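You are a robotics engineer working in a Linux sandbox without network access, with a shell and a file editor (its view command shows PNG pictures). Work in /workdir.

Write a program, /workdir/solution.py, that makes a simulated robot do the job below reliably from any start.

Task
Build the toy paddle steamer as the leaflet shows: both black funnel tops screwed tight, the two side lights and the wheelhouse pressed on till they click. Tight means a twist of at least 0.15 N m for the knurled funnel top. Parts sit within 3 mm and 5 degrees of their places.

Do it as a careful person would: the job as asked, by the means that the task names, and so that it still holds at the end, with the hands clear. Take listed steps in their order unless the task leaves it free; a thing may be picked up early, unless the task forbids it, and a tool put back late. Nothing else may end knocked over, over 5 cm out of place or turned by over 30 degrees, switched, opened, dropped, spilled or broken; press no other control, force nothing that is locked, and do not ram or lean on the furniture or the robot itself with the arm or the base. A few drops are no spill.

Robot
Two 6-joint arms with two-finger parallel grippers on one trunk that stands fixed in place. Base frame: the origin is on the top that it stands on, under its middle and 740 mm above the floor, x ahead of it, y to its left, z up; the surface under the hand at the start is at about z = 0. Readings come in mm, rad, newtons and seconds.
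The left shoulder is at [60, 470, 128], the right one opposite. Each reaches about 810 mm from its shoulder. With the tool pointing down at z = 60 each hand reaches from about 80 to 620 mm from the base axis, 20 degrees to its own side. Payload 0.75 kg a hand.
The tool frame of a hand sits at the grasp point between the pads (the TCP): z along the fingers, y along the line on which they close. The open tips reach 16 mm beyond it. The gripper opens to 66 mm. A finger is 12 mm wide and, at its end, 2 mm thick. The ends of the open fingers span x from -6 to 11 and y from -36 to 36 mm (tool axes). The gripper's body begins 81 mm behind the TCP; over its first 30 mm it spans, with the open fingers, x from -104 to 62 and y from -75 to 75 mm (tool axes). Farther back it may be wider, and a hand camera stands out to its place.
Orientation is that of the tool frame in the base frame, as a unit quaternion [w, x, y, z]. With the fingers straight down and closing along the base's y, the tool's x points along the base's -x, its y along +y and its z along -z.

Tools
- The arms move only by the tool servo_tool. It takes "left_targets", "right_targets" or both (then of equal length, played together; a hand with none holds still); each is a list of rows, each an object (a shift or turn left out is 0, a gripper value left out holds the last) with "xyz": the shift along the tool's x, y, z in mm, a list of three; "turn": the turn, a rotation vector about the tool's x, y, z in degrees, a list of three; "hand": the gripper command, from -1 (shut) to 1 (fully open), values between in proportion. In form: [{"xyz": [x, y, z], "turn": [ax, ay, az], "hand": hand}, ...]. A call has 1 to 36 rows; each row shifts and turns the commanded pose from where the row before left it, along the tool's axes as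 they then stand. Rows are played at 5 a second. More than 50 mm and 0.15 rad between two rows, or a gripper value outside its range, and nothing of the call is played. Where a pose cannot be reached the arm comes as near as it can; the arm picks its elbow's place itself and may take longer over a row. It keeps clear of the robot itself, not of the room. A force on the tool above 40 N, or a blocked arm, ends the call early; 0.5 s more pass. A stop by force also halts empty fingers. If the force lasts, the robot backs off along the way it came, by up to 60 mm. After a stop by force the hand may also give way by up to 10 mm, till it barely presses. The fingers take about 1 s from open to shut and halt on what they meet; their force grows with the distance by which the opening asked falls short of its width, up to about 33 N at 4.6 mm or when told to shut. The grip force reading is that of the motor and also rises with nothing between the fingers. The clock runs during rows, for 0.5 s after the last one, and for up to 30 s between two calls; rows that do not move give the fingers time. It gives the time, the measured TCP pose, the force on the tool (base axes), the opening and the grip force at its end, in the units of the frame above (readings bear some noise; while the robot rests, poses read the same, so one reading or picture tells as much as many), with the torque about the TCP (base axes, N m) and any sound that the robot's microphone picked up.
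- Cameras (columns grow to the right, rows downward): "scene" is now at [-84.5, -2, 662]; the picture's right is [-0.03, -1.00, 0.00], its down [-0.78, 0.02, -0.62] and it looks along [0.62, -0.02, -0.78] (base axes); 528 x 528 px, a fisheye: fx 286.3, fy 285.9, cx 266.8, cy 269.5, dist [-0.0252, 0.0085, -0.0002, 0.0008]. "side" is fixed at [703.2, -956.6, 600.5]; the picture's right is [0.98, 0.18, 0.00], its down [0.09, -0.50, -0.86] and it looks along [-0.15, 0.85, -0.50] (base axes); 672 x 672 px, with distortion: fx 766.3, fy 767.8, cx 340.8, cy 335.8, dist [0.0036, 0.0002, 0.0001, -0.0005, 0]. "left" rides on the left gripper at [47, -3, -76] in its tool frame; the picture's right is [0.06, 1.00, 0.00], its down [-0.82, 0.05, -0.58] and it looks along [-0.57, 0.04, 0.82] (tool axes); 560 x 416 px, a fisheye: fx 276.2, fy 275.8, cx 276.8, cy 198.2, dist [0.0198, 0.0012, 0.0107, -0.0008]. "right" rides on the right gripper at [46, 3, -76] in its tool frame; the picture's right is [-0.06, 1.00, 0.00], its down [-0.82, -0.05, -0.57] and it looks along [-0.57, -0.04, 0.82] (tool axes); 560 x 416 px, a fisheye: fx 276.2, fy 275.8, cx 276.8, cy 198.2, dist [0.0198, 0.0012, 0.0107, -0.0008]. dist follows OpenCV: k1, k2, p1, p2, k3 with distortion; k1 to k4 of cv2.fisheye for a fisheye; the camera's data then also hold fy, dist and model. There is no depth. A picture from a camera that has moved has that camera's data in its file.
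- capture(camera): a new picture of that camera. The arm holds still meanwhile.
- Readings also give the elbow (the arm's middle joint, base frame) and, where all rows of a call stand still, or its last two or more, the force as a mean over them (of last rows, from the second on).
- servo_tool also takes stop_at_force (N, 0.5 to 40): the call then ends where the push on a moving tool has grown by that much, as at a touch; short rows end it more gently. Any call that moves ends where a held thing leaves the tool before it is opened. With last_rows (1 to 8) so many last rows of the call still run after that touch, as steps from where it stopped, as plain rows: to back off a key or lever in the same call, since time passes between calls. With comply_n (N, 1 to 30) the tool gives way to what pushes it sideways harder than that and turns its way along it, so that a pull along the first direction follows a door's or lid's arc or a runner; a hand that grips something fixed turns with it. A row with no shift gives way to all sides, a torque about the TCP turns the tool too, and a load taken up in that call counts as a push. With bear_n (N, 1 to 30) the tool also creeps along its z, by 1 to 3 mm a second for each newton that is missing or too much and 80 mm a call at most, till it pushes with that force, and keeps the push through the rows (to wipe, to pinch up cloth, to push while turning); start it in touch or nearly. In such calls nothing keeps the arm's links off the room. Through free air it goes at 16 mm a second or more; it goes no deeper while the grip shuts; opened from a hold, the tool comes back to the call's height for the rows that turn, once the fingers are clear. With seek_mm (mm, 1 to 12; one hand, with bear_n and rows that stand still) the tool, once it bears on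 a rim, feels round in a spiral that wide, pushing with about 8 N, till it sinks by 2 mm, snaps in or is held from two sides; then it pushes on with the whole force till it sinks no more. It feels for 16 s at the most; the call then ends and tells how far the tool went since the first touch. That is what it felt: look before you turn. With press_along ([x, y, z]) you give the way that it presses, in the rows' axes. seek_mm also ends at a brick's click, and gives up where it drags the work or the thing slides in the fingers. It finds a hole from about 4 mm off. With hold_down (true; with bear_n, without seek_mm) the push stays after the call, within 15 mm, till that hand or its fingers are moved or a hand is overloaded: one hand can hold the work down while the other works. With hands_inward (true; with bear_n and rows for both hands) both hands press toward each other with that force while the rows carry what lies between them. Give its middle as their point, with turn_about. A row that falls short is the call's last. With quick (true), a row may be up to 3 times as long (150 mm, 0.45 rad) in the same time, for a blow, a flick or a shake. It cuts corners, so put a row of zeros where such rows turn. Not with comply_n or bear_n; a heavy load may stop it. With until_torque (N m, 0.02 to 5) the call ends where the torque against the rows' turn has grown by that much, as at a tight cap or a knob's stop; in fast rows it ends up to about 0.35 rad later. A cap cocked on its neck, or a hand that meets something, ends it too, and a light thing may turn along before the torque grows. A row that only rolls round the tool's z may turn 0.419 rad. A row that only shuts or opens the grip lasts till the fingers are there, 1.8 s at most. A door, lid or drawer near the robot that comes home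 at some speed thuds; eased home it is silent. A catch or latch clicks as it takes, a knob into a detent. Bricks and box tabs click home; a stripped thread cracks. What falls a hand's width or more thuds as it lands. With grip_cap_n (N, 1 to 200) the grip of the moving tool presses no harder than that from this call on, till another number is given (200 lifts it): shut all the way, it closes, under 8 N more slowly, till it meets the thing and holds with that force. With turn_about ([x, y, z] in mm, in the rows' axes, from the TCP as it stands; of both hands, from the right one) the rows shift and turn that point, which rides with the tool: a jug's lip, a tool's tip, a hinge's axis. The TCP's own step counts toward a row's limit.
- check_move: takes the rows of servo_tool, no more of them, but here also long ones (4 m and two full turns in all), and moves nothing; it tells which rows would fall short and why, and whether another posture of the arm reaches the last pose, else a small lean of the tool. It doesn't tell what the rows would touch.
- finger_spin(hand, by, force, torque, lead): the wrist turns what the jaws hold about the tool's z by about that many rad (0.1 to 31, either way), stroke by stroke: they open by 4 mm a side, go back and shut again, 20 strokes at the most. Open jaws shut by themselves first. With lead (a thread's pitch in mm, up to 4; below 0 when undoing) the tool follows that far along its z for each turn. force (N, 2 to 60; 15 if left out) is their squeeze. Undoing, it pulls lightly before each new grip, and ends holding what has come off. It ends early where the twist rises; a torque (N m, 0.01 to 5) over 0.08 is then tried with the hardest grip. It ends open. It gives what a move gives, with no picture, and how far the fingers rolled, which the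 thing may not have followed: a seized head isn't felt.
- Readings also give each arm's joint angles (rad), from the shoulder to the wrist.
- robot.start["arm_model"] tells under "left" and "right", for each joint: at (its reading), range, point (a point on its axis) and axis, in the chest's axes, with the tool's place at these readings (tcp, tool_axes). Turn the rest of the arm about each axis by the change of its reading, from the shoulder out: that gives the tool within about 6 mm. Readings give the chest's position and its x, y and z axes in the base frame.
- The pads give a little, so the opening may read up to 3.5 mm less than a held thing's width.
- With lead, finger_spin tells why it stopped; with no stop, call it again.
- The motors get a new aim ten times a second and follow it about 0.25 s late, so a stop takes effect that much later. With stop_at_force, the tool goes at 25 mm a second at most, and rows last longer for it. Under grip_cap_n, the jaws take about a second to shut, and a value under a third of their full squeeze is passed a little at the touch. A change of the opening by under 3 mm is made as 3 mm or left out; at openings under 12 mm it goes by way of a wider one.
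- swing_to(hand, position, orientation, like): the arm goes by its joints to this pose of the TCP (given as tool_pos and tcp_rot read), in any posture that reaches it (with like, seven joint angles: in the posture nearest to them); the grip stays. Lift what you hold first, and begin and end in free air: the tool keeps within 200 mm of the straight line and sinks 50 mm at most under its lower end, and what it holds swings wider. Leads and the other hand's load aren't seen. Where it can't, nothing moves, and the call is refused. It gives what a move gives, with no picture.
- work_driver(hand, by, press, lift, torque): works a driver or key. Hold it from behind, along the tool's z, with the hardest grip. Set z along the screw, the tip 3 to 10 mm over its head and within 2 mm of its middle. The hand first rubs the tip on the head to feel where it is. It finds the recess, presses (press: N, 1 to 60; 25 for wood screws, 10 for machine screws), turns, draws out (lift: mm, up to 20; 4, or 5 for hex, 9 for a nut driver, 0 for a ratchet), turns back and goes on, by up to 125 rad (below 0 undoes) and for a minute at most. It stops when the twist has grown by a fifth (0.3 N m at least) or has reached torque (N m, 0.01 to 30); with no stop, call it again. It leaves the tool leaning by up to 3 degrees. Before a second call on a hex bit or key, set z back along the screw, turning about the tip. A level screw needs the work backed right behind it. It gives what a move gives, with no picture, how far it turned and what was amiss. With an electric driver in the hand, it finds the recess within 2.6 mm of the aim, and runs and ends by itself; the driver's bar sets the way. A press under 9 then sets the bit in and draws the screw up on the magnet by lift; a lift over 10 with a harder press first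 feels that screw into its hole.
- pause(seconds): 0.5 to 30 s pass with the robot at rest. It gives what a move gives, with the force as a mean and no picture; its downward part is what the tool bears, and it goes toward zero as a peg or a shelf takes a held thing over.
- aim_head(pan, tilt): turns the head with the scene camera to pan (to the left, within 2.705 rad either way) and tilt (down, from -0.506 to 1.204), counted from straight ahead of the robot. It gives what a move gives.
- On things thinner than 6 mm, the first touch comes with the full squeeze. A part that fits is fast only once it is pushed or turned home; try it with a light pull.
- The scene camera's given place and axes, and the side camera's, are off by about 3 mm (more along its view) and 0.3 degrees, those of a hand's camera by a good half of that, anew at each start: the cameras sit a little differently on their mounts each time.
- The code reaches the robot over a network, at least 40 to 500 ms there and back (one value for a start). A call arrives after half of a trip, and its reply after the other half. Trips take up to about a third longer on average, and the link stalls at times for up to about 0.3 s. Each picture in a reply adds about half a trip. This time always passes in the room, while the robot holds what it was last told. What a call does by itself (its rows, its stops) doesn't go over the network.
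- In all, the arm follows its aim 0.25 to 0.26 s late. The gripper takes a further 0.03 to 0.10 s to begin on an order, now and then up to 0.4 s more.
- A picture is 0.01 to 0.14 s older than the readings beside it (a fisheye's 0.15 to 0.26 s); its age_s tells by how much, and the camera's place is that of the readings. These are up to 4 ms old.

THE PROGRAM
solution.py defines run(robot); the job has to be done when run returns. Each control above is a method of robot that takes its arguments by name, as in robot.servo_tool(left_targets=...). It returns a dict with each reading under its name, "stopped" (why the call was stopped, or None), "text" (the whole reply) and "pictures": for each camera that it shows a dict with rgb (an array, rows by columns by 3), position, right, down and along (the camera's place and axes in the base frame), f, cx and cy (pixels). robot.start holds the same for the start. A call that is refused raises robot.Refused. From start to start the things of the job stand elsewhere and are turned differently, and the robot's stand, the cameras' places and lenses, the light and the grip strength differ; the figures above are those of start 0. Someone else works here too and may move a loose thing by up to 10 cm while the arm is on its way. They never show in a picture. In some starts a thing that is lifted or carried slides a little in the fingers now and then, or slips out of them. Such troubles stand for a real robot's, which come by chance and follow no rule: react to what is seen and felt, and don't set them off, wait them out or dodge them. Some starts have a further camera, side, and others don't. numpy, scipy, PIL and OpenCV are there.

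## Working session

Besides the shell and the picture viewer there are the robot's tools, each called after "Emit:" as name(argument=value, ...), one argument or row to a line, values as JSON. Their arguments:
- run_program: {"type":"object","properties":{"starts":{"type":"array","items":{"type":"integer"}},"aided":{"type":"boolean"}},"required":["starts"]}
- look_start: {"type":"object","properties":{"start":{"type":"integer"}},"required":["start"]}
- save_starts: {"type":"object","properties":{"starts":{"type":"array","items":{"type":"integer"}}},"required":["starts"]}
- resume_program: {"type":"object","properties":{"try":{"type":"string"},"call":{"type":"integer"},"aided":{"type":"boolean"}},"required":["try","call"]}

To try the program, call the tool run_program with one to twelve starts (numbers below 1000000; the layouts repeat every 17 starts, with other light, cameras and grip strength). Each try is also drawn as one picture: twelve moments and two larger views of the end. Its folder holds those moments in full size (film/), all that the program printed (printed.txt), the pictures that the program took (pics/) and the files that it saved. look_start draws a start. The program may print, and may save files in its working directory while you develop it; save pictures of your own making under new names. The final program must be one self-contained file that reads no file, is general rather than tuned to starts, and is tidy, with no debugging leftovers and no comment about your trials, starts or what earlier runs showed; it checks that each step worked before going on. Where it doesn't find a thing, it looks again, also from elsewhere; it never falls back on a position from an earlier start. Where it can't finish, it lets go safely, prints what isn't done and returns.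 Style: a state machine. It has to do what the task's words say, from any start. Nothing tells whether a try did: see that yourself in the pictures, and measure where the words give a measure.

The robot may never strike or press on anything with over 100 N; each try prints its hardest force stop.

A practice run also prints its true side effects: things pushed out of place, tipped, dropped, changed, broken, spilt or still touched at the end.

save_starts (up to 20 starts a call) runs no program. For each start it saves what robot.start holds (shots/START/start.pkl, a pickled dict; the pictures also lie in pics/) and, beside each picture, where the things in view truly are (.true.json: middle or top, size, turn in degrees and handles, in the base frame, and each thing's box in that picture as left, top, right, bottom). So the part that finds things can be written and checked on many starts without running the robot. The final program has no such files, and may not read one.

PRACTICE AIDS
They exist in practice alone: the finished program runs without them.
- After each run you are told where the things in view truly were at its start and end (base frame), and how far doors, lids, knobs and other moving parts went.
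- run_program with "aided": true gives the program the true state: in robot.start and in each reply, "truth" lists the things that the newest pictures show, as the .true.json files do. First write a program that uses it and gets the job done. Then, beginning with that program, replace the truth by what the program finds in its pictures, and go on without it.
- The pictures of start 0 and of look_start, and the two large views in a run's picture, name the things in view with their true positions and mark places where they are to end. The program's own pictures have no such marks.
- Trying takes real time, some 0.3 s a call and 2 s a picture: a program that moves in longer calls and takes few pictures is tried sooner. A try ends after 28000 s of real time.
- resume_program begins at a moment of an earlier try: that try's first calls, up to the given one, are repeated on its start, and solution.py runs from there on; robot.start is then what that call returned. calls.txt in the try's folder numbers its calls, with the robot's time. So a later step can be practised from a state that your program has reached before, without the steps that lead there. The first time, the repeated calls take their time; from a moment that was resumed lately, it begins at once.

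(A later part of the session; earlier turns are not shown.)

```bash
cd /workdir; cat src/b_colour.py src/c_shape.py src/d_edges.py
```

```text
# ---------------------------------------------------------------------------
# Colours and pictures
# ---------------------------------------------------------------------------

(ANY, HOLE, UNSEEN, WOOD, TEAL, BLUE, RED, YELLOW, TAN, GREEN, ORANGE,
 WHITE, GREY, BLACK, SKIN) = range(15)

# For each paint: hue and its leeway (degrees), saturation range, brightness range.
PAINTS = {
    WOOD: (27, 7, 0.30, 0.65, 0.15, 0.90),
    TEAL: (187, 10, 0.20, 0.75, 0.12, 1.00),
    BLUE: (222, 10, 0.40, 1.00, 0.12, 1.00),
    RED: (358, 9, 0.55, 1.00, 0.15, 1.00),
    YELLOW: (47, 6, 0.58, 1.00, 0.20, 1.00),
    TAN: (41, 5, 0.30, 0.62, 0.30, 1.00),
    GREEN: (128, 22, 0.45, 1.00, 0.10, 1.00),
    ORANGE: (25, 8, 0.68, 1.00, 0.30, 1.00),
    WHITE: (0, 180, 0.00, 0.20, 0.35, 1.00),
    GREY: (0, 180, 0.00, 0.25, 0.15, 0.65),
    BLACK: (0, 180, 0.00, 1.00, 0.00, 0.22),
    SKIN: (28, 8, 0.25, 0.55, 0.30, 1.00),
}
TABLE_DEPTH = 700


class Picture:
    """One picture, with its lens and with how well each pixel matches each paint."""

    def __init__(self, data, gain=(1, 1, 1)):
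        self.raw = data["rgb"].astype(np.float32) / 255
        self.height, self.width = self.raw.shape[:2]
        self.focal = np.array([data["f"], data.get("fy", data["f"])])
        self.centre = np.array([data["cx"], data["cy"]])
        self.dist = np.array(data["dist"], float)
        u, _, vt = np.linalg.svd(np.array([data["right"], data["down"], data["along"]], float).T)
        self.read_pose = pose(data["position"], u @ vt)
        self.balance(gain)

    def balance(self, gain):
        self.rgb = cv2.GaussianBlur(self.raw, (0, 0), 0.6) * np.float32(gain)
        hue, saturation, value = cv2.split(cv2.cvtColor(self.rgb, cv2.COLOR_RGB2HSV))
        grain = 0.012 / (value + 0.01)
        self.match = np.zeros((SKIN + 1, self.height, self.width), np.float32)
        for paint, (middle, leeway, pale, vivid, dark, bright) in PAINTS.items():
            off_hue = np.abs((hue - middle + 180) % 360 - 180) - leeway
            off = (np.maximum(off_hue, 0) / (3 + 60 * grain / (saturation + 0.05))) ** 2
            off += (np.maximum(np.maximum(pale - saturation, saturation - vivid), 0) / (0.06 + grain)) ** 2
            off += (np.maximum(dark - value, 0) / (0.2 * dark + 0.001)) ** 2
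            if bright < 1:
                off += (np.maximum(value - bright, 0) / 0.07) ** 2
            self.match[paint] = np.exp(-0.5 * off)

    def bend(self, angle):
        square = angle * angle
        k = self.dist
        return angle * (1 + square * (k[0] + square * (k[1] + square * (k[2] + square * k[3]))))

    def project(self, points):
        """Pixels of points given in the camera's frame."""
        radius = np.maximum(np.hypot(points[..., 0], points[..., 1]), 1e-9)
        scale = self.bend(np.minimum(np.arctan2(radius, points[..., 2]), 1.6)) / radius
        return points[..., :2] * scale[..., None] * self.focal + self.centre

    def rays(self, pixels):
        """Unit rays through pixels, in the camera's frame."""
        flat = (np.asarray(pixels, float) - self.centre) / self.focal
        bent = np.maximum(np.linalg.norm(flat, axis=-1, keepdims=True), 1e-9)
        angles = np.linspace(0, 1.6, 400)
        angle = np.interp(bent, self.bend(angles), angles)
        return np.concatenate([flat / bent * np.sin(angle), np.cos(angle)], -1)

    def inside(self, pixels, margin=4):
        u, v = pixels[..., 0], pixels[..., 1]
        return ((u > margin) & (v > margin) & (u < self.width - 1 - margin) & (v < self.height - 1 - margin)
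                & (np.linalg.norm((pixels - self.centre) / self.focal, axis=-1) < 1.05))

    def matches(self, paint, pixels):
        u = np.clip(np.rint(pixels[..., 0]).astype(int), 0, self.width - 1)
        v = np.clip(np.rint(pixels[..., 1]).astype(int), 0, self.height - 1)
        return self.match[paint, v, u]

    def colours(self, pixels):
        pixels = pixels.astype(np.float32)
        return cv2.remap(self.rgb, pixels[..., 0], pixels[..., 1], cv2.INTER_CUBIC, borderMode=cv2.BORDER_REPLICATE)


# ---------------------------------------------------------------------------
# Solids: what a ray meets, which edges a camera can see, how near a point is
# ---------------------------------------------------------------------------

def circle(x, y, z, radius, spacing=2.0):
    """Points, tangents and outward directions round a level circle."""
    count = int(np.clip(2 * np.pi * radius / spacing, 12, 48))
    a = np.arange(count) * 2 * np.pi / count
    out = np.c_[np.cos(a), np.sin(a), np.zeros(count)]
    return out * radius + [x, y, z], np.cross(UP, out), out


def edge_rows(points, tangent, face_a, face_b, crease):
    """One row for each edge point; a crease also shows with both faces in view."""
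    columns = [np.broadcast_to(v, points.shape) for v in (points, tangent, face_a, face_b)]
    return np.hstack(columns + [np.full((len(points), 1), float(crease))])


def facing_edges(rows, eye):
    sight = eye - rows[:, :3]
    a = (sight * rows[:, 6:9]).sum(1) > 0
    b = (sight * rows[:, 9:12]).sum(1) > 0
    return (a != b) | (a & b & (rows[:, 12] > 0))


class Block:
    """A convex solid; spots (x, y, radius, paint) are holes or marks on its top."""

    def __init__(self, corners, paint, spots=(), spacing=4.0, margin=0.0):
        self.corners = corners = np.array(corners, float)
        self.paint, self.spots = paint, spots
        skin = ConvexHull(corners)
        planes = np.unique(skin.equations.round(6) + 0.0, axis=0)
        self.normals, self.offsets = planes[:, :3], margin - planes[:, 3]
        self.centre = (corners.min(0) + corners.max(0)) / 2
        self.radius = np.linalg.norm(corners - self.centre, axis=1).max() + 2 * margin
        rows = []
        for facet, others in enumerate(skin.neighbors):
            for k, other in enumerate(others):
                a, b = skin.equations[[facet, other], :3]
                if other > facet and a @ b < 0.99999:
                    start, end = corners[np.delete(skin.simplices[facet], k)]
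                    points = start + np.outer(spread(norm(end - start), spacing), end - start)
                    rows.append(edge_rows(points, unit(end - start), a, b, max(a[2], b[2]) > 0.99))
        for x, y, radius, _ in spots:
            rows.append(edge_rows(*circle(x, y, corners[:, 2].max(), radius)[:2], UP, UP, True))
        self.rows = np.vstack(rows)

    def edges(self, eye):
        return self.rows[:, :6], facing_edges(self.rows, eye)

    def distance(self, points):
        return (points @ self.normals.T - self.offsets).max(1)

    def meet(self, eye, rays):
        slope = rays @ self.normals.T
        depth = (self.offsets - self.normals @ eye) / np.where(slope == 0, 1e-12, slope)
        entering = np.where(slope < 0, depth, -np.inf)
        near, rise = entering.max(1), self.normals[entering.argmax(1), 2]
        far = np.where(slope >= 0, depth, np.inf).min(1)
        paint = np.full(len(rays), self.paint)
        where = eye[:2] + near[:, None] * rays[:, :2]
        for x, y, radius, spot in self.spots:
            paint[(np.hypot(where[:, 0] - x, where[:, 1] - y) < radius) & (rise > 0.99)] = spot
        return np.where((near < far) & (near > 0), near, np.inf), paint, rise


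class Lathe:
    """An upright solid of revolution; its profile lists (radius, z, paint) from below."""

    def __init__(self, profile, x=0.0, y=0.0, spacing=2.0):
        self.axis = np.array([x, y, 0.0])
        table = np.array(profile, float)
        self.start, self.end = table[:-1, :2], table[1:, :2]
        self.paints = table[1:, 2].astype(int)
        self.run = unit(self.end - self.start)
        self.length = np.linalg.norm(self.end - self.start, axis=1)
        self.normal = np.c_[self.run[:, 1], -self.run[:, 0]]
        self.low, self.high = table[:, 1].min(), table[:, 1].max()
        self.width = table[:, 0].max()
        self.centre = np.array([x, y, (self.low + self.high) / 2])
        self.radius = np.hypot(self.width, (self.high - self.low) / 2)
        rows = []
        for i in range(1, len(self.start)):
            points, tangents, out = circle(x, y, self.start[i, 1], self.start[i, 0], spacing)
            a, b = (out * n[0] + UP * n[1] for n in self.normal[i - 1:i + 1])
            sharp = self.normal[i - 1] @ self.normal[i] < 0.3
            rows.append(edge_rows(points, tangents, a, b, sharp or self.paints[i - 1] != self.paints[i]))
        self.rows = np.vstack(rows)
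        walls = [(i, s) for i in np.flatnonzero(self.normal[:, 0] > 0.2) for s in spread(self.length[i], spacing)]
        self.wall = np.array([i for i, _ in walls])
        self.wall_points = np.array([self.start[i] + s * (self.end[i] - self.start[i]) for i, s in walls])

    def edges(self, eye):
        local = eye - self.axis
        (r, z), (a, b) = self.wall_points.T, self.normal[self.wall].T
        cosine = (a * r - b * (local[2] - z)) / (a * max(norm(local[:2]), 1e-6))
        found, seen = [self.rows[:, :6]], [facing_edges(self.rows, eye)]
        for side in (-1, 1):
            angle = heading(local) + side * np.arccos(np.clip(cosine, -1, 1))
            out = np.c_[np.cos(angle), np.sin(angle), np.zeros(len(r))]
            run = self.run[self.wall]
            found.append(np.hstack([self.axis + out * r[:, None] + np.outer(z, UP),
                                    out * run[:, :1] + UP * run[:, 1:]]))
            seen.append(np.abs(cosine) < 0.95)
        return np.vstack(found), np.concatenate(seen)

    def distance(self, points):
        out = np.hypot(points[:, 0] - self.axis[0], points[:, 1] - self.axis[1]) - self.width
        over = np.maximum(points[:, 2] - self.high, self.low - points[:, 2])
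        return np.where((out > 0) & (over > 0), np.hypot(out, over), np.maximum(out, over))

    def meet(self, eye, rays):
        o = eye - self.axis
        a, b = self.normal.T
        level = (self.normal * self.start).sum(1) - b * o[2]
        dz = rays[:, 2:]
        qa = a * a * (rays[:, :2] ** 2).sum(1, keepdims=True) - (b * dz) ** 2
        qb = a * a * (rays[:, :2] @ o[:2])[:, None] + level * b * dz
        square = qb * qb - qa * (a * a * (o[:2] @ o[:2]) - level ** 2)
        root = np.sqrt(np.where(np.abs(a) < 1e-6, 0, np.where(square < 0, np.nan, square)))
        qa = np.where(qa == 0, 1e-12, qa)
        depth = np.stack([(-qb - root) / qa, (-qb + root) / qa])
        dr = np.hypot(o[0] + depth * rays[:, :1], o[1] + depth * rays[:, 1:2]) - self.start[:, 0]
        dh = o[2] + depth * dz - self.start[:, 1]
        along = dr * self.run[:, 0] + dh * self.run[:, 1]
        good = (along >= 0) & (along <= self.length) & (np.abs(dr * a + dh * b) < 0.01) & (depth > 0)
        depth = np.where(good, depth, np.inf).min(0)
        face = depth.argmin(1)
        return depth.min(1), self.paints[face], b[face]


class Shape:
    """Solids that move together, with a ball that holds them all."""

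    def __init__(self, *solids):
        self.solids = solids
        self.points = np.vstack([solid.rows[:, :3] for solid in solids])
        self.low, self.high = self.points.min(0), self.points.max(0)
        self.centre = (self.low + self.high) / 2
        self.radius = np.linalg.norm(self.points - self.centre, axis=1).max() + 4


def prism(outline, low, high, paint, *spots, **options):
    return Block([(x, y, z) for x, y in outline for z in (low, high)], paint, spots, **options)


def box(xs, ys, zs, paint, **options):
    return prism([(x, y) for x in xs for y in ys], *zs, paint, **options)


def rod(radius, low, high, paint, x=0.0, y=0.0, spacing=2.0):
    return Lathe([(0, low, paint), (radius, low, paint), (radius, high, paint), (0, high, paint)], x, y, spacing)


def mirrored(half):
    return [(x, side * y) for x, y in half for side in (-1, 1)]


def rounded(back, front, width, radius):
    arc = [(radius * (1 - np.cos(a)), width - radius * (1 - np.sin(a))) for a in np.linspace(0, np.pi / 2, 4)]
    return mirrored([(back + x, y) for x, y in arc] + [(front - x, y) for x, y in arc])


class Hits:
    """What each ray from the eye meets first: the table or one of the (shape, pose) pairs."""

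    def __init__(self, placed, eye, rays):
        depth = -eye[2] / np.minimum(rays[:, 2], -1e-9)
        table = on_table(eye + depth[:, None] * rays)
        self.depth = np.where(table, depth, np.inf)
        self.paint = np.where(table, WOOD, ANY)
        self.rise = table * 1.0
        self.body = np.full(len(rays), -1)
        self.solid = np.full(len(rays), -1)
        for index, (shape, T) in enumerate(placed):
            local_eye, local_rays = (eye - T[:3, 3]) @ T[:3, :3], rays @ T[:3, :3]
            for number, solid in enumerate(shape.solids if self.near(shape, local_eye, local_rays).size else ()):
                near = self.near(solid, local_eye, local_rays)
                if near.size:
                    depth, paint, rise = solid.meet(local_eye, local_rays[near])
                    first = depth < self.depth[near]
                    hit = near[first]
                    self.depth[hit], self.paint[hit], self.rise[hit] = depth[first], paint[first], rise[first] * T[2, 2]
                    self.body[hit], self.solid[hit] = index, number

    @staticmethod
    def near(ball, eye, rays):
        offset = ball.centre - eye
        return np.flatnonzero(offset @ offset - np.maximum(rays @ offset, 0) ** 2 < ball.radius ** 2 + 1)


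def on_table(points, margin=0.0):
    x, y = points[..., 0], points[..., 1]
    return (x > margin) & (x < TABLE_DEPTH - margin) & (np.abs(y) < TABLE_HALF_WIDTH - margin)


def gaps(placed, centres, radii, most=30.0):
    """How far each ball is from the nearest of the (shape, pose) pairs, up to a most."""
    points = centres.reshape(-1, 3)
    radii = np.broadcast_to(radii, centres.shape[:-1]).ravel()
    gap = np.full(len(points), most)
    for shape, T in placed:
        offset = points - apply(T, shape.centre)
        near = np.flatnonzero(np.einsum("ij,ij->i", offset, offset) < (shape.radius + radii + most) ** 2)
        local = (points[near] - T[:3, 3]) @ T[:3, :3]
        close = np.maximum(shape.low - local, local - shape.high).max(1) < radii[near] + most
        near, local = near[close], local[close]
        for solid in shape.solids if near.size else ():
            gap[near] = np.minimum(gap[near], solid.distance(local) - radii[near])
    return gap.reshape(centres.shape[:-1])


# ---------------------------------------------------------------------------
# Edges: where a model says they are, and where the picture has them
# ---------------------------------------------------------------------------

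class Outline:
    """The visible edge points of one placed shape, with the paint on either side."""

    def __init__(self, picture, camera, placed, index, side=1.6):
        shape, T = placed[index]
        self.picture = picture
        eye = camera[:3, 3]
        found = [solid.edges(apply(inverse(T), eye)) for solid in shape.solids]
        rows = np.vstack([rows[seen] for rows, seen in found])
        owner = np.concatenate([np.full(seen.sum(), n) for n, (_, seen) in enumerate(found)])
        self.points, self.tangents = rows[:, :3], rows[:, 3:]
        self.move(inverse(camera) @ T)
        keep = np.flatnonzero(picture.inside(self.pixels))
        pixels, across = self.pixels[keep], self.across[keep]
        probes = picture.rays(np.vstack([pixels - side * across, pixels + side * across]))
        hits = Hits(placed, eye, probes @ camera[:3, :3].T)
        depth, paint, rise, body, solid = (
            v.reshape(2, -1) for v in (hits.depth, hits.paint, hits.rise, hits.body, hits.solid))
        own = (body == index) & (solid == owner[keep])
        distance = np.linalg.norm(self.seen_at[keep], axis=1)
        hidden = (depth < distance - np.where(own, 12, 2.5)).any(0) | (paint == UNSEEN).any(0)
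        shaded = own.all(0) & (np.abs(rise[0] - rise[1]) > 0.7) & (paint[0] > UNSEEN)
        useful = own.any(0) & ~hidden & ((paint[0] != paint[1]) | shaded) & (paint.max(0) > UNSEEN)
        cells = np.c_[pixels // 2.5, paint.T][useful]
        chosen = np.flatnonzero(useful)[np.unique(cells, axis=0, return_index=True)[1]]
        self.rows = keep[chosen]
        self.points, self.tangents = self.points[self.rows], self.tangents[self.rows]
        self.paint, self.own = paint[:, chosen], body[:, chosen] == index
        self.step = np.where(self.paint[0] == self.paint[1], np.sign(rise[1] - rise[0])[chosen], 0)
        self.move(inverse(camera) @ T)

    def __len__(self):
        return len(self.points)

    def move(self, in_camera):
        """Projects the points anew, for another pose of the shape in the camera's frame."""
        self.seen_at = apply(in_camera, self.points)
        self.pixels = self.picture.project(self.seen_at)
        run = self.picture.project(self.seen_at + 0.1 * self.tangents @ in_camera[:3, :3].T) - self.pixels
        self.across = unit(run[:, ::-1] * [1, -1])

    def slopes(self):
        """Pixels across each edge for one mm along each axis of the camera."""
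        moved = self.picture.project(self.seen_at + 0.01 * np.eye(3)[:, None])
        return ((moved - self.pixels) * self.across).sum(2).T * 100

    def agreement(self, pixels, side):
        """How well the paints on both sides fit, for edges at pixels (..., point, 2)."""
        at = [pixels - side * self.across, pixels + side * self.across]
        fit = 1.0
        for a, b in ((0, 1), (1, 0)):
            match = self.picture.matches(self.paint[a], at[a])
            unlike = 1 - self.picture.matches(self.paint[b], at[a])
            known = self.paint[a] > UNSEEN
            other = np.where(self.own[a] | (self.paint[a] == self.paint[b]), match, np.maximum(match, 0.4 * unlike))
            fit = fit * np.where(known, other, np.where(self.paint[a] == HOLE, 0.6 + 0.4 * unlike, unlike))
        return fit

    def measure(self, reach):
        """Offsets of the picture's edges along the normals, and how sure each is."""
        steps = np.arange(-reach - 1.5, reach + 1.6, 0.5)
        line = self.pixels + steps[:, None, None] * self.across
        run = self.across[:, ::-1] * [0.8, -0.8]
        strip = sum(self.picture.colours(line + k * run) for k in (-1, 0, 1)) / 3
        change = strip[2:] - strip[:-2]
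        strength = np.linalg.norm(change, axis=2) / np.sqrt(np.abs(strip[1:-1].max(2)) + 0.15)
        darker_hole = (self.paint[0] == HOLE) * 1.0 - (self.paint[1] == HOLE)
        wanted = np.where(np.maximum(*self.paint) == WHITE, self.step + darker_hole, self.step)
        before, middle, after = strength[:-2], strength[1:-1], strength[2:]
        peak = (middle > before) & (middle >= after) & (change[1:-1].sum(2) * wanted >= 0)
        offsets = steps[2:-2, None] + 0.25 * (before - after) / np.minimum(before - 2 * middle + after, -1e-9)
        sure = peak * middle ** 2 / (middle ** 2 + 0.06 ** 2) * self.agreement(line[2:-2], 2.0)
        best = (sure * np.exp(-0.5 * (steps[2:-2, None] / reach) ** 2)).argmax(0)
        column = np.arange(len(self))
        sure = sure[best, column]
        return np.where(sure > 0.15, offsets[best, column], 0), np.where(sure > 0.15, sure, 0)
```

```bash
cd /workdir; cat w/exlib.py w/shapes.py w/par.json w/ba.py w/maps.py w/mont.py w/plot.py w/rect.py w/geo.py w/core.py
```

```text
import numpy as np, pickle, time
from scipy.spatial.transform import Rotation as Rot
np.set_printoptions(precision=2,suppress=True,linewidth=200)
def q2R(q): return Rot.from_quat([q[1],q[2],q[3],q[0]]).as_matrix()
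def rx(a): c,s=np.cos(a),np.sin(a); return np.array([[1,0,0],[0,c,-s],[0,s,c]])
def ry(a): c,s=np.cos(a),np.sin(a); return np.array([[c,0,s],[0,1,0],[-s,0,c]])
def rz(a): c,s=np.cos(a),np.sin(a); return np.array([[c,-s,0],[s,c,0],[0,0,1]])
D=np.radians
DOWN=np.diag([-1.,1,-1])
SH={'left':np.array([60,470,128.]),'right':np.array([60,-470,128.])}
LO=np.array([-3.05,-1.81,0.035,-3.05,-1.83,-3.05])+.05;HI=np.array([3.05,1.22,3.1,3.05,2.199,3.05])-.05
def fk(h,a):
    R=rz(a[0])@ry(a[1]);p=SH[h]+R@[59.5,0,300];R=R@ry(a[2]);p=p+R@[0,0,300]
    R=R@rz(a[3])@ry(a[4])@rz(a[5]);return p+R[:,2]*199.8,R
def ik(h,p,R):
    w=p-R[:,2]*199.8-SH[h];a1=np.arctan2(w[1],w[0]);r=np.hypot(w[0],w[1]);d=np.linalg.norm(w)
    L1=np.hypot(59.5,300);b=np.arctan2(59.5,300);c=(d*d-L1*L1-9e4)/(600*L1)
    if abs(c)>1: return None
    e=np.arccos(c);a2=np.arctan2(r,w[2])-np.arctan2(300*np.sin(e),L1+300*np.cos(e))-b;a3=e+b
    M=(rz(a1)@ry(a2+a3)).T@R
    return np.array([a1,a2,a3,np.arctan2(M[1,2],M[0,2]),np.arccos(M[2,2]),np.arctan2(M[2,1],-M[2,0])])
def ok(a): return a is not None and (a>LO).all() and (a<HI).all()
def tool(az,tilt=0,roll=0): return rz(D(az))@ry(-D(tilt))@DOWN@rz(D(roll))
def azim(h,p): return np.degrees(np.arctan2(p[1]-SH[h][1],p[0]-SH[h][0]))
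class Ex:
    def __init__(s,robot):
        s.robot=robot;s.log=[('start',{},robot.start,{})];s.last=robot.start
        s.cmd={h:s.pose(h) for h in SH}
    def call(s,name,**k):
        r=getattr(s.robot,name)(**k);s.log.append((name,k,r,dict(s.cmd)))
        if 'right_tool_pos' in r: s.last=r
        if r.get('stopped') or 'out of reach' in r['text']: print('!!',name,r.get('stopped'),[l for l in r['text'].split('\n') if 'reach' in l])
        return r
    def pose(s,h): return np.array(s.last[h+'_tool_pos']),q2R(s.last[h+'_tcp_rot'])
    def play(s,h,poses,hand=None,**k):
        rows=[];p0,R0=s.cmd[h]
        for p,R in poses:
            rows.append({'xyz':(R0.T@(p-p0)).tolist(),'turn':np.degrees(Rot.from_matrix(R0.T@R).as_rotvec()).tolist()});p0,R0=p,R
            if hand is not None: rows[-1]['hand']=hand
        s.cmd[h]=(p0,R0)
        for i in range(0,len(rows),36): r=s.call('servo_tool',**{h+'_targets':rows[i:i+36]},**k)
        return r
    def goj(s,h,p,R,**k):
        a0=ik(h,*s.cmd[h]);a1=ik(h,np.array(p,float),R)
        if not ok(a1): print('unreachable',h,p,a1);return None
        for n in range(1,100):
            P=[fk(h,a0+(a1-a0)*i/n) for i in range(n+1)]
            if all(np.linalg.norm(x[0]-y[0])<45 and Rot.from_matrix(x[1].T@y[1]).magnitude()<.14 for x,y in zip(P,P[1:])): break
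        return s.play(h,P[1:],**k)
    def gol(s,h,p,R=None,step=40,**k):
        p0,R0=s.cmd[h];p=np.array(p,float);R=R0 if R is None else R
        rv=Rot.from_matrix(R0.T@R).as_rotvec()
        n=int(max(1,np.ceil(np.linalg.norm(p-p0)/step),np.ceil(np.linalg.norm(rv)/0.14)))
        if not ok(ik(h,p,R)): print('unreachable',h,p);return None
        return s.play(h,[(p0+(p-p0)*i/n,R0@Rot.from_rotvec(rv*i/n).as_matrix()) for i in range(1,n+1)],**k)
    def cap(s,c): return s.call('capture',camera=c)
    def save(s): pickle.dump(s.log,open('log.pkl','wb'))
def go2(e,T):
    T={h:t for h,t in T.items() if t is not None}
    A={h:(ik(h,*e.cmd[h]),ik(h,*t)) for h,t in T.items()}
    for n in range(1,100):
        PP={h:[fk(h,a0+(a1-a0)*i/n) for i in range(n+1)] for h,(a0,a1) in A.items()}
        if all(np.linalg.norm(x[0]-y[0])<48 and Rot.from_matrix(x[1].T@y[1]).magnitude()<.145 for P in PP.values() for x,y in zip(P,P[1:])): break
    rows={}
    for h,P in PP.items():
        rows[h]=[{'xyz':(a[1].T@(b[0]-a[0])).tolist(),'turn':np.degrees(Rot.from_matrix(a[1].T@b[1]).as_rotvec()).tolist()} for a,b in zip(P,P[1:])]
        e.cmd[h]=P[-1]
    for i in range(0,n,36): e.call('servo_tool',**{h+'_targets':r[i:i+36] for h,r in rows.items()})
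def view(h,c,dist,tilt,daz=0,roll=0):
    c=np.array(c,float)
    for t in range(int(tilt),60,4):
        R=tool(azim(h,c)+daz,t,roll);p=c-dist*R[:,2];a=ik(h,p,R)
        if ok(a) and a[2]>0.5: return p,R
from core import *
def mirror(half): return [(x,-y) for x,y in half]+[(x,y) for x,y in half[::-1] if y>0]
def box(x0,x1,y0,y1): return [(x0,y0),(x1,y0),(x1,y1),(x0,y1)]
def rounded(x0,x1,w,r):
    a=np.linspace(0,np.pi/2,4)
    return mirror([(x0+r-r*np.cos(t),w-r+r*np.sin(t)) for t in a]+[(x1-r+r*np.sin(t),w-r+r*np.cos(t)) for t in a])
def rod(r,z0,z1,p,x=0,y=0,c=0.01,sp=2.0): return Lathe([(0,z0,p),(r,z0,p),(r,z1-c,p),(r-c,z1,p),(0,z1,p)] if c>0.02 else [(0,z0,p),(r,z0,p),(r,z1,p),(0,z1,p)],x,y,sp)
P0=dict(
hull=dict(stern=-88,w=50,top=34,mid=18,inset=1,x0=55,y1=49,y2=45.5,y3=39,y4=29,y5=19,y6=11,tip=172,hole=15,ring=10,px=58,py=40,pr=3.3,ph=43,rod=4.5,rx=28,rtop=122,tr=4,ttop=135,fy0=28,fy1=42,fend=-146,fz0=6,fz1=22,fz2=30,n0=-134,n1=-124),
deck=dict(stern=-81,w=29,t=6,x0=110,y1=27,y2=23,y3=16,y4=9,tip=159,hole=15,rh=5.2,aft=-70,fore=109,pr=3.5,ph=14,sx=144,sr=8,si=5,sh=28),
cabin=dict(x0=-45,x1=89,w=23,r=6,h=34,hole=15,rh=5.2),
roof=dict(x0=-51,x1=95,w=28,r=8,t=7,rh=5.2,px=70,pr=4.5,ph=18),
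boiler=dict(r=14,z1=35,r2=10,h=41,dot=6.5),
wheel=dict(r=23.5,l=26,ar=4.5,al=41),
funnel=dict(r=11.7,h=40,c=1,bore=5.2),
top=dict(r=14.2,h=16,c=1),
light=dict(r=8,bore=3.6,z1=15,r2=6.8,z2=20.5,r3=4,h=23),
ring=dict(R=12.5,r=4.5),
house=dict(r=16,z1=11,z2=22,z3=25,R=18,z4=28,r5=9,h=31),
captain=dict(r=9.5,z1=15,rn=6,z2=22,rh=7.5,z3=32,rc=8.5,rt=8.5,h=38),
sailor=dict(r=9.5,z1=15,rn=6,z2=22,rh=7.5,z3=32,rc=8.3,rt=6,h=38),
mast=dict(r=4,R=9,z1=45,z2=59,h=100),
tray_l=dict(x=133,y=102,h=14,wall=3,r=12),
tray_r=dict(x=143,y=135,h=14,wall=3,r=12),
)
class D(dict): __getattr__=dict.__getitem__
def build(name,p):
    p=D(p)
    if name=='hull':
        half=np.array([(p.stern,p.w),(p.x0,p.w),(75,p.y1),(95,p.y2),(117,p.y3),(140,p.y4),(156,p.y5),(165,p.y6),(p.tip,0)])
        o=np.array(mirror(half));o2=o-np.c_[np.where(o[:,0]>150,1,np.where(o[:,0]<-80,-1,0)),np.sign(o[:,1])]*p.inset
        S=[Prism(o,p.mid,p.top,BLUE,[(0,0,p.hole,HOLE),(p.px,p.py,p.ring,RED),(p.px,-p.py,p.ring,GREEN)]),Prism(o2,0,p.mid,RED,rims=(True,False))]
        for s in (-1,1):
            y0,y1=sorted((s*p.fy0,s*p.fy1))
            S+=[Prism(box(p.fend,p.stern,y0,y1),p.fz0,p.fz1,RED,rims=(True,False)),Prism(box(p.fend,p.n0,y0,y1),p.fz1,p.fz2,RED,rims=(False,True)),Prism(box(p.n1,p.stern,y0,y1),p.fz1,p.fz2,RED,rims=(False,True))]
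            S+=[rod(p.pr,p.top,p.ph,WHITE,p.px,s*p.py),Lathe([(0,p.top,WHITE),(p.rod,p.top,WHITE),(p.rod,p.rtop,WHITE),(p.tr,p.rtop+1,WHITE),(p.tr,p.ttop-1,WHITE),(p.tr-1,p.ttop,WHITE),(0,p.ttop,WHITE)],s*p.rx,0,3)]
        return S
    if name=='deck':
        o=mirror([(p.stern,p.w),(p.x0,p.w),(124,p.y1),(135,p.y2),(147,p.y3),(154,p.y4),(p.tip,0)])
        return [Prism(o,0,p.t,TAN,[(0,0,p.hole,HOLE),(-28,0,p.rh,HOLE),(28,0,p.rh,HOLE)]),rod(p.pr,p.t,p.ph,TAN,p.aft),rod(p.pr,p.t,p.ph,TAN,p.fore),
                Lathe([(0,p.t,TAN),(p.sr,p.t,TAN),(p.sr,p.sh,TAN),(p.si,p.sh,TAN),(0,p.sh,HOLE)],p.sx)]
    if name=='cabin': return [Prism(rounded(p.x0,p.x1,p.w,p.r),0,p.h,WHITE,[(0,0,p.hole,HOLE),(-28,0,p.rh,HOLE),(28,0,p.rh,HOLE)])]
    if name=='roof': return [Prism(rounded(p.x0,p.x1,p.w,p.r),0,p.t,BLUE,[(-28,0,p.rh,HOLE),(28,0,p.rh,HOLE)]),rod(p.pr,p.t,p.ph,BLUE,p.px)]
    if name=='boiler': return [Lathe([(0,0,GREY),(p.r,0,GREY),(p.r,p.z1,GREY),(p.r2,p.h,GREY),(p.dot,p.h,GREY),(0,p.h,ORANGE)])]
    if name=='wheel': return [rod(p.r,-p.l,p.l,YELLOW,sp=3),rod(p.ar,p.l,p.al,WHITE),rod(p.ar,-p.al,-p.l,WHITE)]
    if name=='funnel': return [Lathe([(0,0,YELLOW),(p.r,0,YELLOW),(p.r,p.h-p.c,YELLOW),(p.r-p.c,p.h,YELLOW),(p.bore,p.h,YELLOW),(0,p.h,HOLE)])]
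    if name=='top': return [rod(p.r,0,p.h,BLACK,c=p.c)]
    if name in('red','green'):
        c=RED if name=='red' else GREEN
        return [Lathe([(0,0,HOLE),(p.bore,0,HOLE),(p.r,0,c),(p.r,p.z1,c),(p.r2,p.z2,c),(p.r3,p.h,c),(0,p.h,c)],spacing=1.5)]
    if name=='ring': return [Lathe([(p.R+p.r*np.sin(a),p.r-p.r*np.cos(a),ORANGE) for a in np.linspace(0,2*np.pi,17)])]
    if name=='house': return [Lathe([(0,0,WHITE),(p.r,0,WHITE),(p.r,p.z1,WHITE),(p.r,p.z2,BLUE),(p.r,p.z3,WHITE),(p.R,p.z3,RED),(p.R,p.z4,RED),(p.r5,p.h,RED),(0,p.h,RED)])]
    if name in('captain','sailor'):
        c=BLUE if name=='captain' else GREEN
        return [Lathe([(0,0,c),(p.r,0,c),(p.r,p.z1,c),(p.rn,p.z2,c),(p.rh,p.z2+3,SKIN),(p.rh,p.z3,SKIN),(p.rc,p.z3,WHITE),(p.rt,p.h,WHITE),(0,p.h,WHITE)])]
    if name=='mast': return [Lathe([(0,0,WHITE),(p.r,0,WHITE),(p.r,p.z1,WHITE),(p.R,p.z1,BLUE),(p.R,p.z2,BLUE),(p.r,p.z2,BLUE),(p.r,p.h-1,WHITE),(p.r-1,p.h,WHITE),(0,p.h,WHITE)])]
    if name.startswith('tray'):
        return [Prism(rounded(-p.x,p.x,p.y,p.r),0,4,TEAL,rims=(True,False),spacing=6)]+[Prism(box(*b),4,p.h,TEAL,rims=(False,True),spacing=6) for b in ((-p.x+p.r,p.x-p.r,-p.y,-p.y+p.wall),(-p.x+p.r,p.x-p.r,p.y-p.wall,p.y),(-p.x,-p.x+p.wall,-p.y+p.r,p.y-p.r),(p.x-p.wall,p.x,-p.y+p.r,p.y-p.r))]
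{"hull": {"stern": -88.12579360386285, "w": 50, "top": 33.039203189949006, "mid": 20.37576345172742, "inset": 1.0248386543775956, "x0": 55, "y1": 49.88642443210964, "y2": 48.031210179693815, "y3": 42.663470784160616, "y4": 33.10091460015466, "y5": 23.265478614834237, "y6": 16.284352279190912, "tip": 174.80338944528353, "hole": 14.558720746197798, "ring": 9.305225566694137, "px": 57.01593175820662, "py": 40.06266452015847, "pr": 3.06678237023264, "ph": 42.102818837613405, "rod": 4.624899835792757, "rx": 28, "rtop": 123.11394968625251, "tr": 4.037490736109184, "ttop": 134.22985906868072, "fy0": 28.40257419893452, "fy1": 41.58063851792459, "fend": -143.0247124002454, "fz0": 8.228650482371263, "fz1": 21.99955484068577, "fz2": 32.5245510456847, "n0": -134.45433988243002, "n1": -122.97493066910735}, "deck": {"stern": -82.23166421880154, "w": 29.220804286906613, "t": 7.998807710471278, "x0": 110, "y1": 27.925175268914693, "y2": 23.84671563960178, "y3": 16.588897302497365, "y4": 9.761973401570685, "tip": 158.83128844061662, "hole": 14.764452919907468, "rh": 4.768260035801824, "aft": -69.06974972785117, "fore": 108.13052895286094, "pr": 3.0226341490793036, "ph": 15.687456603396187, "sx": 139.27070882037543, "sr": 7.63676317824145, "si": 4.33021262820391, "sh": 27.391372582556308}, "cabin": {"x0": -46.23360753658562, "x1": 88.14061223115283, "w": 23.252000059592977, "r": 6.026284911202998, "h": 33.655197374213664, "hole": 14.833502037037883, "rh": 4.885083421044685}, "roof": {"x0": -51.97309936003126, "x1": 94.12912874843111, "w": 27.992262359565085, "r": 7.742660912971247, "t": 7.3252456631788885, "rh": 5.017458428907708, "px": 71.95851489286653, "pr": 3.8306378851961806, "ph": 17.27930379933817}, "boiler": {"r": 13.671290912090564, "z1": 35.45589039538157, "r2": 10.835639111000791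, "h": 40.78782135042831, "dot": 6.0871449195647935}, "wheel": {"r": 23.096094438423616, "l": 24.730660786923988, "ar": 4.081291099965475, "al": 40.87109079947418}, "funnel": {"r": 11.851169749942345, "h": 39.472101167067194, "c": 1, "bore": 4.96950320854383}, "top": {"r": 14.244161157126683, "h": 15.093218418853041, "c": 1}, "light": {"r": 7.648900758083725, "bore": 3.773245275625635, "z1": 15.173811356843926, "r2": 7.547297397725707, "z2": 19.273206492179625, "r3": 6.296242719605165, "h": 21.232590624440526}, "ring": {"R": 12.651705963894003, "r": 4.4981798609916765}, "house": {"r": 16.417594975074614, "z1": 11.652627701125141, "z2": 21.64376692562692, "z3": 24.1561038973821, "R": 17.400968987352005, "z4": 25.38147575533424, "r5": 8.260429163459714, "h": 28.985428035939172}, "captain": {"r": 9.231050687219886, "z1": 14.501827016474902, "rn": 7.212285465101292, "z2": 23.622568853620564, "rh": 7.918899052748311, "z3": 31.799692914324858, "rc": 8.162302861918954, "rt": 8.350019429720286, "h": 37.28873243860597}, "sailor": {"r": 9.241268881512433, "z1": 14.242962816665337, "rn": 7.311721479012838, "z2": 24.13657296674695, "rh": 8.26821871222742, "z3": 32.36002246987155, "rc": 8.491288262913102, "rt": 6.560635522135836, "h": 37.740220638357385}, "mast": {"r": 4.045048894528709, "R": 8.766458767019518, "z1": 45.49940344060631, "z2": 57.65004309142702, "h": 100}, "tray_l": {"x": 130.27685679640902, "y": 100.21378419300126, "h": 13.181205976818443, "wall": 3, "r": 12}, "tray_r": {"x": 145.06012280876283, "y": 133.1790191045516, "h": 12.982352374554655, "wall": 3, "r": 12}}"""offline bundle adjustment: cameras free, objects near truth, shape parameters optional"""
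from shapes import *
import pickle,sys,json,os
from maps import truth
from mont import mont
NAMES={'steamer hull':'hull','toy boiler':'boiler','paddle wheel':'wheel','steamer deck':'deck','steamer cabin':'cabin','cabin roof':'roof','steamer funnel':'funnel','life ring':'ring','flag mast':'mast','toy captain':'captain','toy sailor':'sailor','knurled funnel top':'top','red side light':'red','green side light':'green'}
PAR=json.load(open('par.json')) if os.path.exists('par.json') else P0
key=lambda n:'light' if n in('red','green') else n
def objects(s,tr=None):
    O=[]
    for t in (tr or truth(s)):
        n=NAMES[t['name']];c=np.array(t['centre']);R=rot_z(rad(t['yaw']));z0=t['foot_top_z'][0]
        sig=[.5,.5,.05,1e-4,1e-4,.008]
        if t['tilt']==90:
            R=R@rot_y(np.pi/2);T=pose(c-R[:,2]*(0 if n=='wheel' else 11.5),R);sig=[1,1,.5,1e-4,1e-4,.05]
            if n=='wheel': T=pose(c,rot_z(rad(t['yaw']-90))@rot_y(np.pi/2))
        else:
            off={'hull':13,'deck':39,'cabin':22,'roof':22}.get(n,0);T=pose(np.r_[c[:2],z0]-R[:,0]*off,R)
            if off: sig[:2]=[1.,1.]
            if n=='deck' or t['tilt']: sig[2:5]=[2+t['tilt'],.01+rad(t['tilt']),.01+rad(t['tilt'])];T[2,3]+=t['tilt']
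        O.append(dict(n=n,T=T,T0=T.copy(),sig=np.array(sig)))
    m=[o for o in O if o['n']=='mast'][0]['T'];w=[o for o in O if o['n']=='wheel'][0]['T']
    O.append(dict(n='tray_l',T=pose(m[:3,3]*[1,1,0]+[92,-60,0]),sig=np.array([5,5,.05,1e-4,1e-4,.02])))
    R=rot_z(heading(w[:3,2]));O.append(dict(n='tray_r',T=pose(w[:3,3]*[1,1,0]+R@[-95,-88,0],R),sig=np.array([5,5,.05,1e-4,1e-4,.02])))
    for o in O: o.setdefault('T0',o['T'].copy())
    return O
def jac(pic,C,X,across):
    Ci=inverse(C);c=apply(Ci,X);u=pic.project(c)
    g=np.stack([((pic.project(c+d)-u)*across).sum(1) for d in np.eye(3)*.01],1)*100@C[:3,:3].T
    return np.hstack([g,np.cross(X,g)])
def draw(pic,outs,k=2):
    im=cv2.resize((np.clip(pic.raw,0,1)[:,:,::-1]*255).astype(np.uint8),None,fx=k,fy=k,interpolation=cv2.INTER_CUBIC)
    for o,d,w in outs:
        for p,dd,ww in zip(o.pixels,d,w):
            cv2.circle(im,tuple(int(round(v*k+(k-1)/2)) for v in p),1,(0,0,255) if ww==0 else (0,255,0) if abs(dd)<.7 else (255,0,255),-1)
    return im
def coarse(pic,C,placed,sig=0.05):
    outs=[(Outline(pic,C,placed,i),placed[i][1]) for i in range(len(placed))];outs=[o for o in outs if len(o[0])]
    rng=np.random.default_rng(0);mu=np.zeros(6);S=np.diag([4,4,4,sig,sig,sig])**2;piv=C[:3,3]+C[:3,2]*100
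    for side in (5,4,3,2.5,2):
        d=rng.multivariate_normal(mu,S,400);sc=0
        Cs=np.array([inverse(pose(piv+x[:3],rot(x[3:]))@pose(-piv)@C) for x in d])
        for o,T in outs:
            X=apply(T,o.points);px=pic.project(np.einsum('kij,nj->kni',Cs[:,:3,:3],X)+Cs[:,None,:3,3]);sc=sc+(o.agreement(px,side)*(o.step==0)).sum(1)
        b=d[np.argsort(-sc)[:25]];mu=b.mean(0);S=np.cov(b.T)+S*.05
    return pose(piv+mu[:3],rot(mu[3:]))@pose(-piv)@C
def find_house(O,views):
    best=None
    for v in views:
        if v['cam']!='left': continue
        pic=v['pic'];n,lab,st,cen=cv2.connectedComponentsWithStats((pic.match[RED]>.5).astype(np.uint8))
        for i in range(1,n):
            d=v['C'][:3,:3]@pic.rays(cen[i]);t=(33-v['C'][2,3])/d[2];X=v['C'][:3,3]+t*d
            a=st[i,4]*(t/276)**2/abs(d[2])
            if t>0 and 800<a<1400 and X[1]>100 and st[i,1]>0 and (best is None or t<best[0]): best=(t,X)
    if best:
        tr=[o for o in O if o['n']=='tray_l'][0]['T'];z=4 if abs(best[1][1]-tr[1,3])<100 else 0
        T=pose([*best[1][:2],z]);O.append(dict(n='house',T=T,T0=T.copy(),sig=np.array([5,5,.05,1e-4,1e-4,1e-4])))
def adjust(scenes,free,reach,PAR,prior=1.0):
    idx=0
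    for sc in scenes:
        for x in sc['O']+sc['V']: x['i']=idx;idx+=6
    pi={}
    for n,k in free: pi[n,k]=idx;idx+=1
    A=np.zeros((idx,idx));b=np.zeros(idx);res={}
    SH={n:build(n,PAR[key(n)]) for n in set(o['n'] for sc in scenes for o in sc['O'])}
    SD={n:{k:build(n,{**PAR[key(n)],k:PAR[key(n)][k]+1e-4}) for m,k in free if m==key(n)} for n in SH}
    pts=lambda S,eye:np.vstack([s.edges(eye)[0][:,:3] for s in S])
    for sc in scenes:
        placed=[(SH[o['n']],o['T']) for o in sc['O']]
        for o in sc['O']:
            I=slice(o['i'],o['i']+6);w=1/o['sig']**2;A[I,I]+=np.diag(w);b[I]+=w*difference(o['T0'],o['T'])
        for v in sc['V']:
            pic,C=v['pic'],v['C'];I=slice(v['i'],v['i']+6);w=1/np.array([20,20,20,.1,.1,.1])**2;A[I,I]+=np.diag(w);b[I]+=w*difference(pic.read_pose,C);v['outs']=[]
            for k,o in enumerate(sc['O']):
                if o['n'] in v.get('skip',()): continue
                ol=Outline(pic,C,placed,k)
                if len(ol)<6: continue
                r=reach*(2 if o['n'][:4]=='tray' and reach>2.5 else 1);d,s=ol.measure(r);v['outs'].append((ol,d,s))
                if (s>0).sum()<6: continue
                w=s/(1+(d/(r*.3))**2)**2/.7**2
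                X=apply(o['T'],ol.points);J=jac(pic,C,X,ol.across);eye=apply(inverse(o['T']),C[:3,3])
                cols=list(range(o['i'],o['i']+6))+list(range(v['i'],v['i']+6));H=[J@twist_map(np.eye(3),o['T'][:3,3]),-J@twist_map(np.eye(3),C[:3,3])]
                p0=pts(SH[o['n']],eye)
                for kk,S in SD[o['n']].items():
                    p1=pts(S,eye)
                    if p1.shape!=p0.shape: continue
                    H.append((J[:,:3]*(((p1-p0)[ol.index]*1e4)@o['T'][:3,:3].T)).sum(1)[:,None]);cols.append(pi[key(o['n']),kk])
                H=np.hstack(H);A[np.ix_(cols,cols)]+=H.T@(H*w[:,None]);b[cols]+=H.T@(w*d)
                res.setdefault(o['n'],[]).append(d[s>0])
    for (n,k),i in pi.items(): A[i,i]+=1/prior**2;b[i]+=(P0[n][k]-PAR[n][k])/prior**2
    Cov=np.linalg.inv(A);x=Cov@b
    for sc in scenes:
        for o in sc['O']: o['T']=nudged(o['T'],x[o['i']:o['i']+6])
        for v in sc['V']: v['C']=nudged(v['C'],x[v['i']:v['i']+6]);v['cov']=Cov[v['i']:v['i']+6,v['i']:v['i']+6]
    for (n,k),i in pi.items(): PAR[n][k]=float(PAR[n][k]+x[i])
    return {n:round(float(np.median(np.abs(np.concatenate(r))))*1.48,2) for n,r in res.items()}
class Lite(Picture):
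    def balance(self,gain):
        super().balance(gain);self.match=self.match.astype(np.float16)
def load(run,s,PAR):
    L=pickle.load(open(f'../runs/{run}/log.pkl','rb'));O=objects(s);V=[]
    placed=[(build(o['n'],PAR[key(o['n'])]),o['T']) for o in O];last=None
    for l in L:
        if l[0]!='capture': last=l[2];continue
        c=l[1]['camera']
        if c=='scene': continue
        pic=Lite(l[2]['pictures'][c]);V.append(dict(pic=pic,C=coarse(pic,pic.read_pose,placed),cam=c,read={k:v for k,v in last.items() if k!='pictures'}))
    find_house(O,V)
    return dict(O=O,V=V)
from geo import *; from mont import *; import glob
def truth(s):
    th={}
    for f in glob.glob(f'/workdir/shots/{s}/pics/*.true.json'):
        for t in json.load(open(f))['things']: th[(t['name'],tuple(t['centre']))]=t
    return list(th.values())
if __name__=='__main__':
  ims=[]
  for s in range(17):
    P=start(s)['pictures']['scene']
    xs=np.arange(760,40,-2.);ys=np.arange(600,-660,-2.)
    X,Y=np.meshgrid(xs,ys,indexing='ij');uv=proj(P,np.c_[X.ravel(),Y.ravel(),0*X.ravel()]).reshape(X.shape+(2,)).astype(np.float32)
    im=cv2.remap(P['rgb'][:,:,::-1],uv[...,0],uv[...,1],cv2.INTER_LINEAR)
    px=lambda x,y:(int((600-y)/2),int((760-x)/2))
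    for y in (470,-470): cv2.circle(im,px(60,y),275,(255,255,255),1)
    for t in truth(s):
        c=t['centre'];L,W=t['size'][:2];a=np.radians(t['yaw']);u=np.array([np.cos(a),np.sin(a)]);v=np.array([-u[1],u[0]])
        cv2.polylines(im,[np.array([px(*(c[:2]+u*L/2*i+v*W/2*j)) for i,j in((1,1),(1,-1),(-1,-1),(-1,1))])],True,(0,255,0),1)
    ims.append(im)
  mont(ims[:15],3,'t.png',range(17))
import cv2, numpy as np, sys
def mont(ims, cols, out=None, labels=None):
    h=max(i.shape[0] for i in ims); w=max(i.shape[1] for i in ims)
    rows=(len(ims)+cols-1)//cols
    M=np.zeros((rows*h,cols*w,3),np.uint8)
    for k,i in enumerate(ims):
        r,c=divmod(k,cols); M[r*h:r*h+i.shape[0],c*w:c*w+i.shape[1]]=i
        if labels: cv2.putText(M,str(labels[k]),(c*w+4,r*h+18),0,0.6,(0,255,255),2)
    if out: cv2.imwrite(out,M)
    return M
import numpy as np, cv2
def plot(series,w=500,h=300,title=''):
    im=np.full((h,w,3),255,np.uint8)
    X=np.concatenate([np.asarray(s[0],float) for s in series]);Y=np.concatenate([np.asarray(s[1],float) for s in series])
    x0,x1,y0,y1=X.min(),X.max()+1e-9,Y.min(),Y.max()+1e-9
    cols=[(200,0,0),(0,140,0),(0,0,220),(0,150,200),(150,0,150),(100,100,0),(0,0,0)]
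    for k,s in enumerate(series):
        P=np.c_[30+(np.array(s[0])-x0)/(x1-x0)*(w-40),h-20-(np.array(s[1])-y0)/(y1-y0)*(h-40)].astype(np.int32)
        if len(s)<3: cv2.polylines(im,[P],False,cols[k%7],1,cv2.LINE_AA)
        for p in P: cv2.circle(im,tuple(int(v) for v in p),2,cols[k%7],-1)
    cv2.putText(im,f'{title} x[{x0:.3g},{x1:.3g}] y[{y0:.3g},{y1:.3g}]',(5,14),0,0.45,(0,0,0),1,cv2.LINE_AA)
    return im
from geo import *; from mont import *; from maps import truth
def rect(P,o,u,v,ur,vr,k=4,grid=10):
    us=np.arange(ur[0],ur[1],1/k);vs=np.arange(vr[1],vr[0],-1/k)
    U,V=np.meshgrid(us,vs);X=np.array(o)+U[...,None]*np.array(u)+V[...,None]*np.array(v)
    uv=proj(P,X.reshape(-1,3)).reshape(U.shape+(2,)).astype(np.float32)
    im=cv2.remap(np.ascontiguousarray(P['rgb'][:,:,::-1]),uv[...,0],uv[...,1],cv2.INTER_CUBIC)
    if grid:
        for a in range(int(np.ceil(ur[0]/grid))*grid,int(ur[1]),grid):
            for b in range(int(np.ceil(vr[0]/grid))*grid,int(vr[1]),grid):
                cv2.circle(im,(int(round((a-ur[0])*k)),int(round((vr[1]-b)*k))),2 if a%50==0 and b%50==0 else 1,(0,255,255) if a or b else (0,255,0),-1)
    return im
def frame(t):
    a=np.radians(t['yaw']);return np.r_[t['centre'][:2],0.],np.array([np.cos(a),np.sin(a),0]),np.array([-np.sin(a),np.cos(a),0]),np.array([0,0,1.])
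if __name__=='__main__':
    ims=[]
    for s in (6,0,15):
        P=start(s)['pictures']['side'];o,x,y,z=frame([t for t in truth(s) if t['name']=='steamer hull'][0])
        ims.append(rect(P,o+36*z,x,y,(-170,170),(-60,60),3))
        ims.append(rect(P,o,x,z,(-170,170),(-10,145),3))
    mont(ims,2,'t.png')
import numpy as np, cv2, pickle, json
from scipy.spatial.transform import Rotation as Rot
def start(s): return pickle.load(open(f'/workdir/shots/{s}/start.pkl','rb'))
def camR(p): 
    R=np.array([p['right'],p['down'],p['along']],float).T
    u,_,vt=np.linalg.svd(R); return u@vt
def K(p): return np.array([[p['f'],0,p['cx']],[0,p.get('fy',p['f']),p['cy']],[0,0,1.]])
def rays(p,uv):
    uv=np.asarray(uv,float).reshape(-1,1,2)
    if p.get('model')=='fisheye': n=cv2.fisheye.undistortPoints(uv,K(p),np.array(p['dist'],float))
    else: n=cv2.undistortPoints(uv,K(p),np.array(p['dist'],float))
    n=n.reshape(-1,2); d=np.c_[n,np.ones(len(n))]@camR(p).T
    return d/np.linalg.norm(d,axis=1,keepdims=True)
def onz(p,uv,z):
    d=rays(p,uv); o=np.array(p['position'],float)
    return o+d*((z-o[2])/d[:,2:3])
def proj(p,X):
    c=(np.asarray(X,float).reshape(-1,3)-p['position'])@camR(p)
    if p.get('model')=='fisheye':
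        r=np.hypot(c[:,0],c[:,1]); th=np.arctan2(r,c[:,2]); k=p['dist']
        td=th*(1+k[0]*th**2+k[1]*th**4+k[2]*th**6+k[3]*th**8); s=td/np.maximum(r,1e-9)
        return np.c_[p['f']*c[:,0]*s+p['cx'],p['fy']*c[:,1]*s+p['cy']]
    return cv2.projectPoints(c,np.zeros(3),np.zeros(3),K(p),np.array(p['dist'],float))[0].reshape(-1,2)
def tri(obs):
    A=np.zeros((3,3));b=np.zeros(3)
    for p,uv in obs:
        d=rays(p,uv)[0];M=np.eye(3)-np.outer(d,d);A+=M;b+=M@p['position']
    return np.linalg.solve(A,b)
import glob,os
for _f in ['a_math','b_colour','c_shape','d_edges']:
    exec(compile(open(f'/workdir/src/{_f}.py').read(),_f+'.py','exec'))
np.set_printoptions(precision=2,suppress=True,linewidth=200)
```

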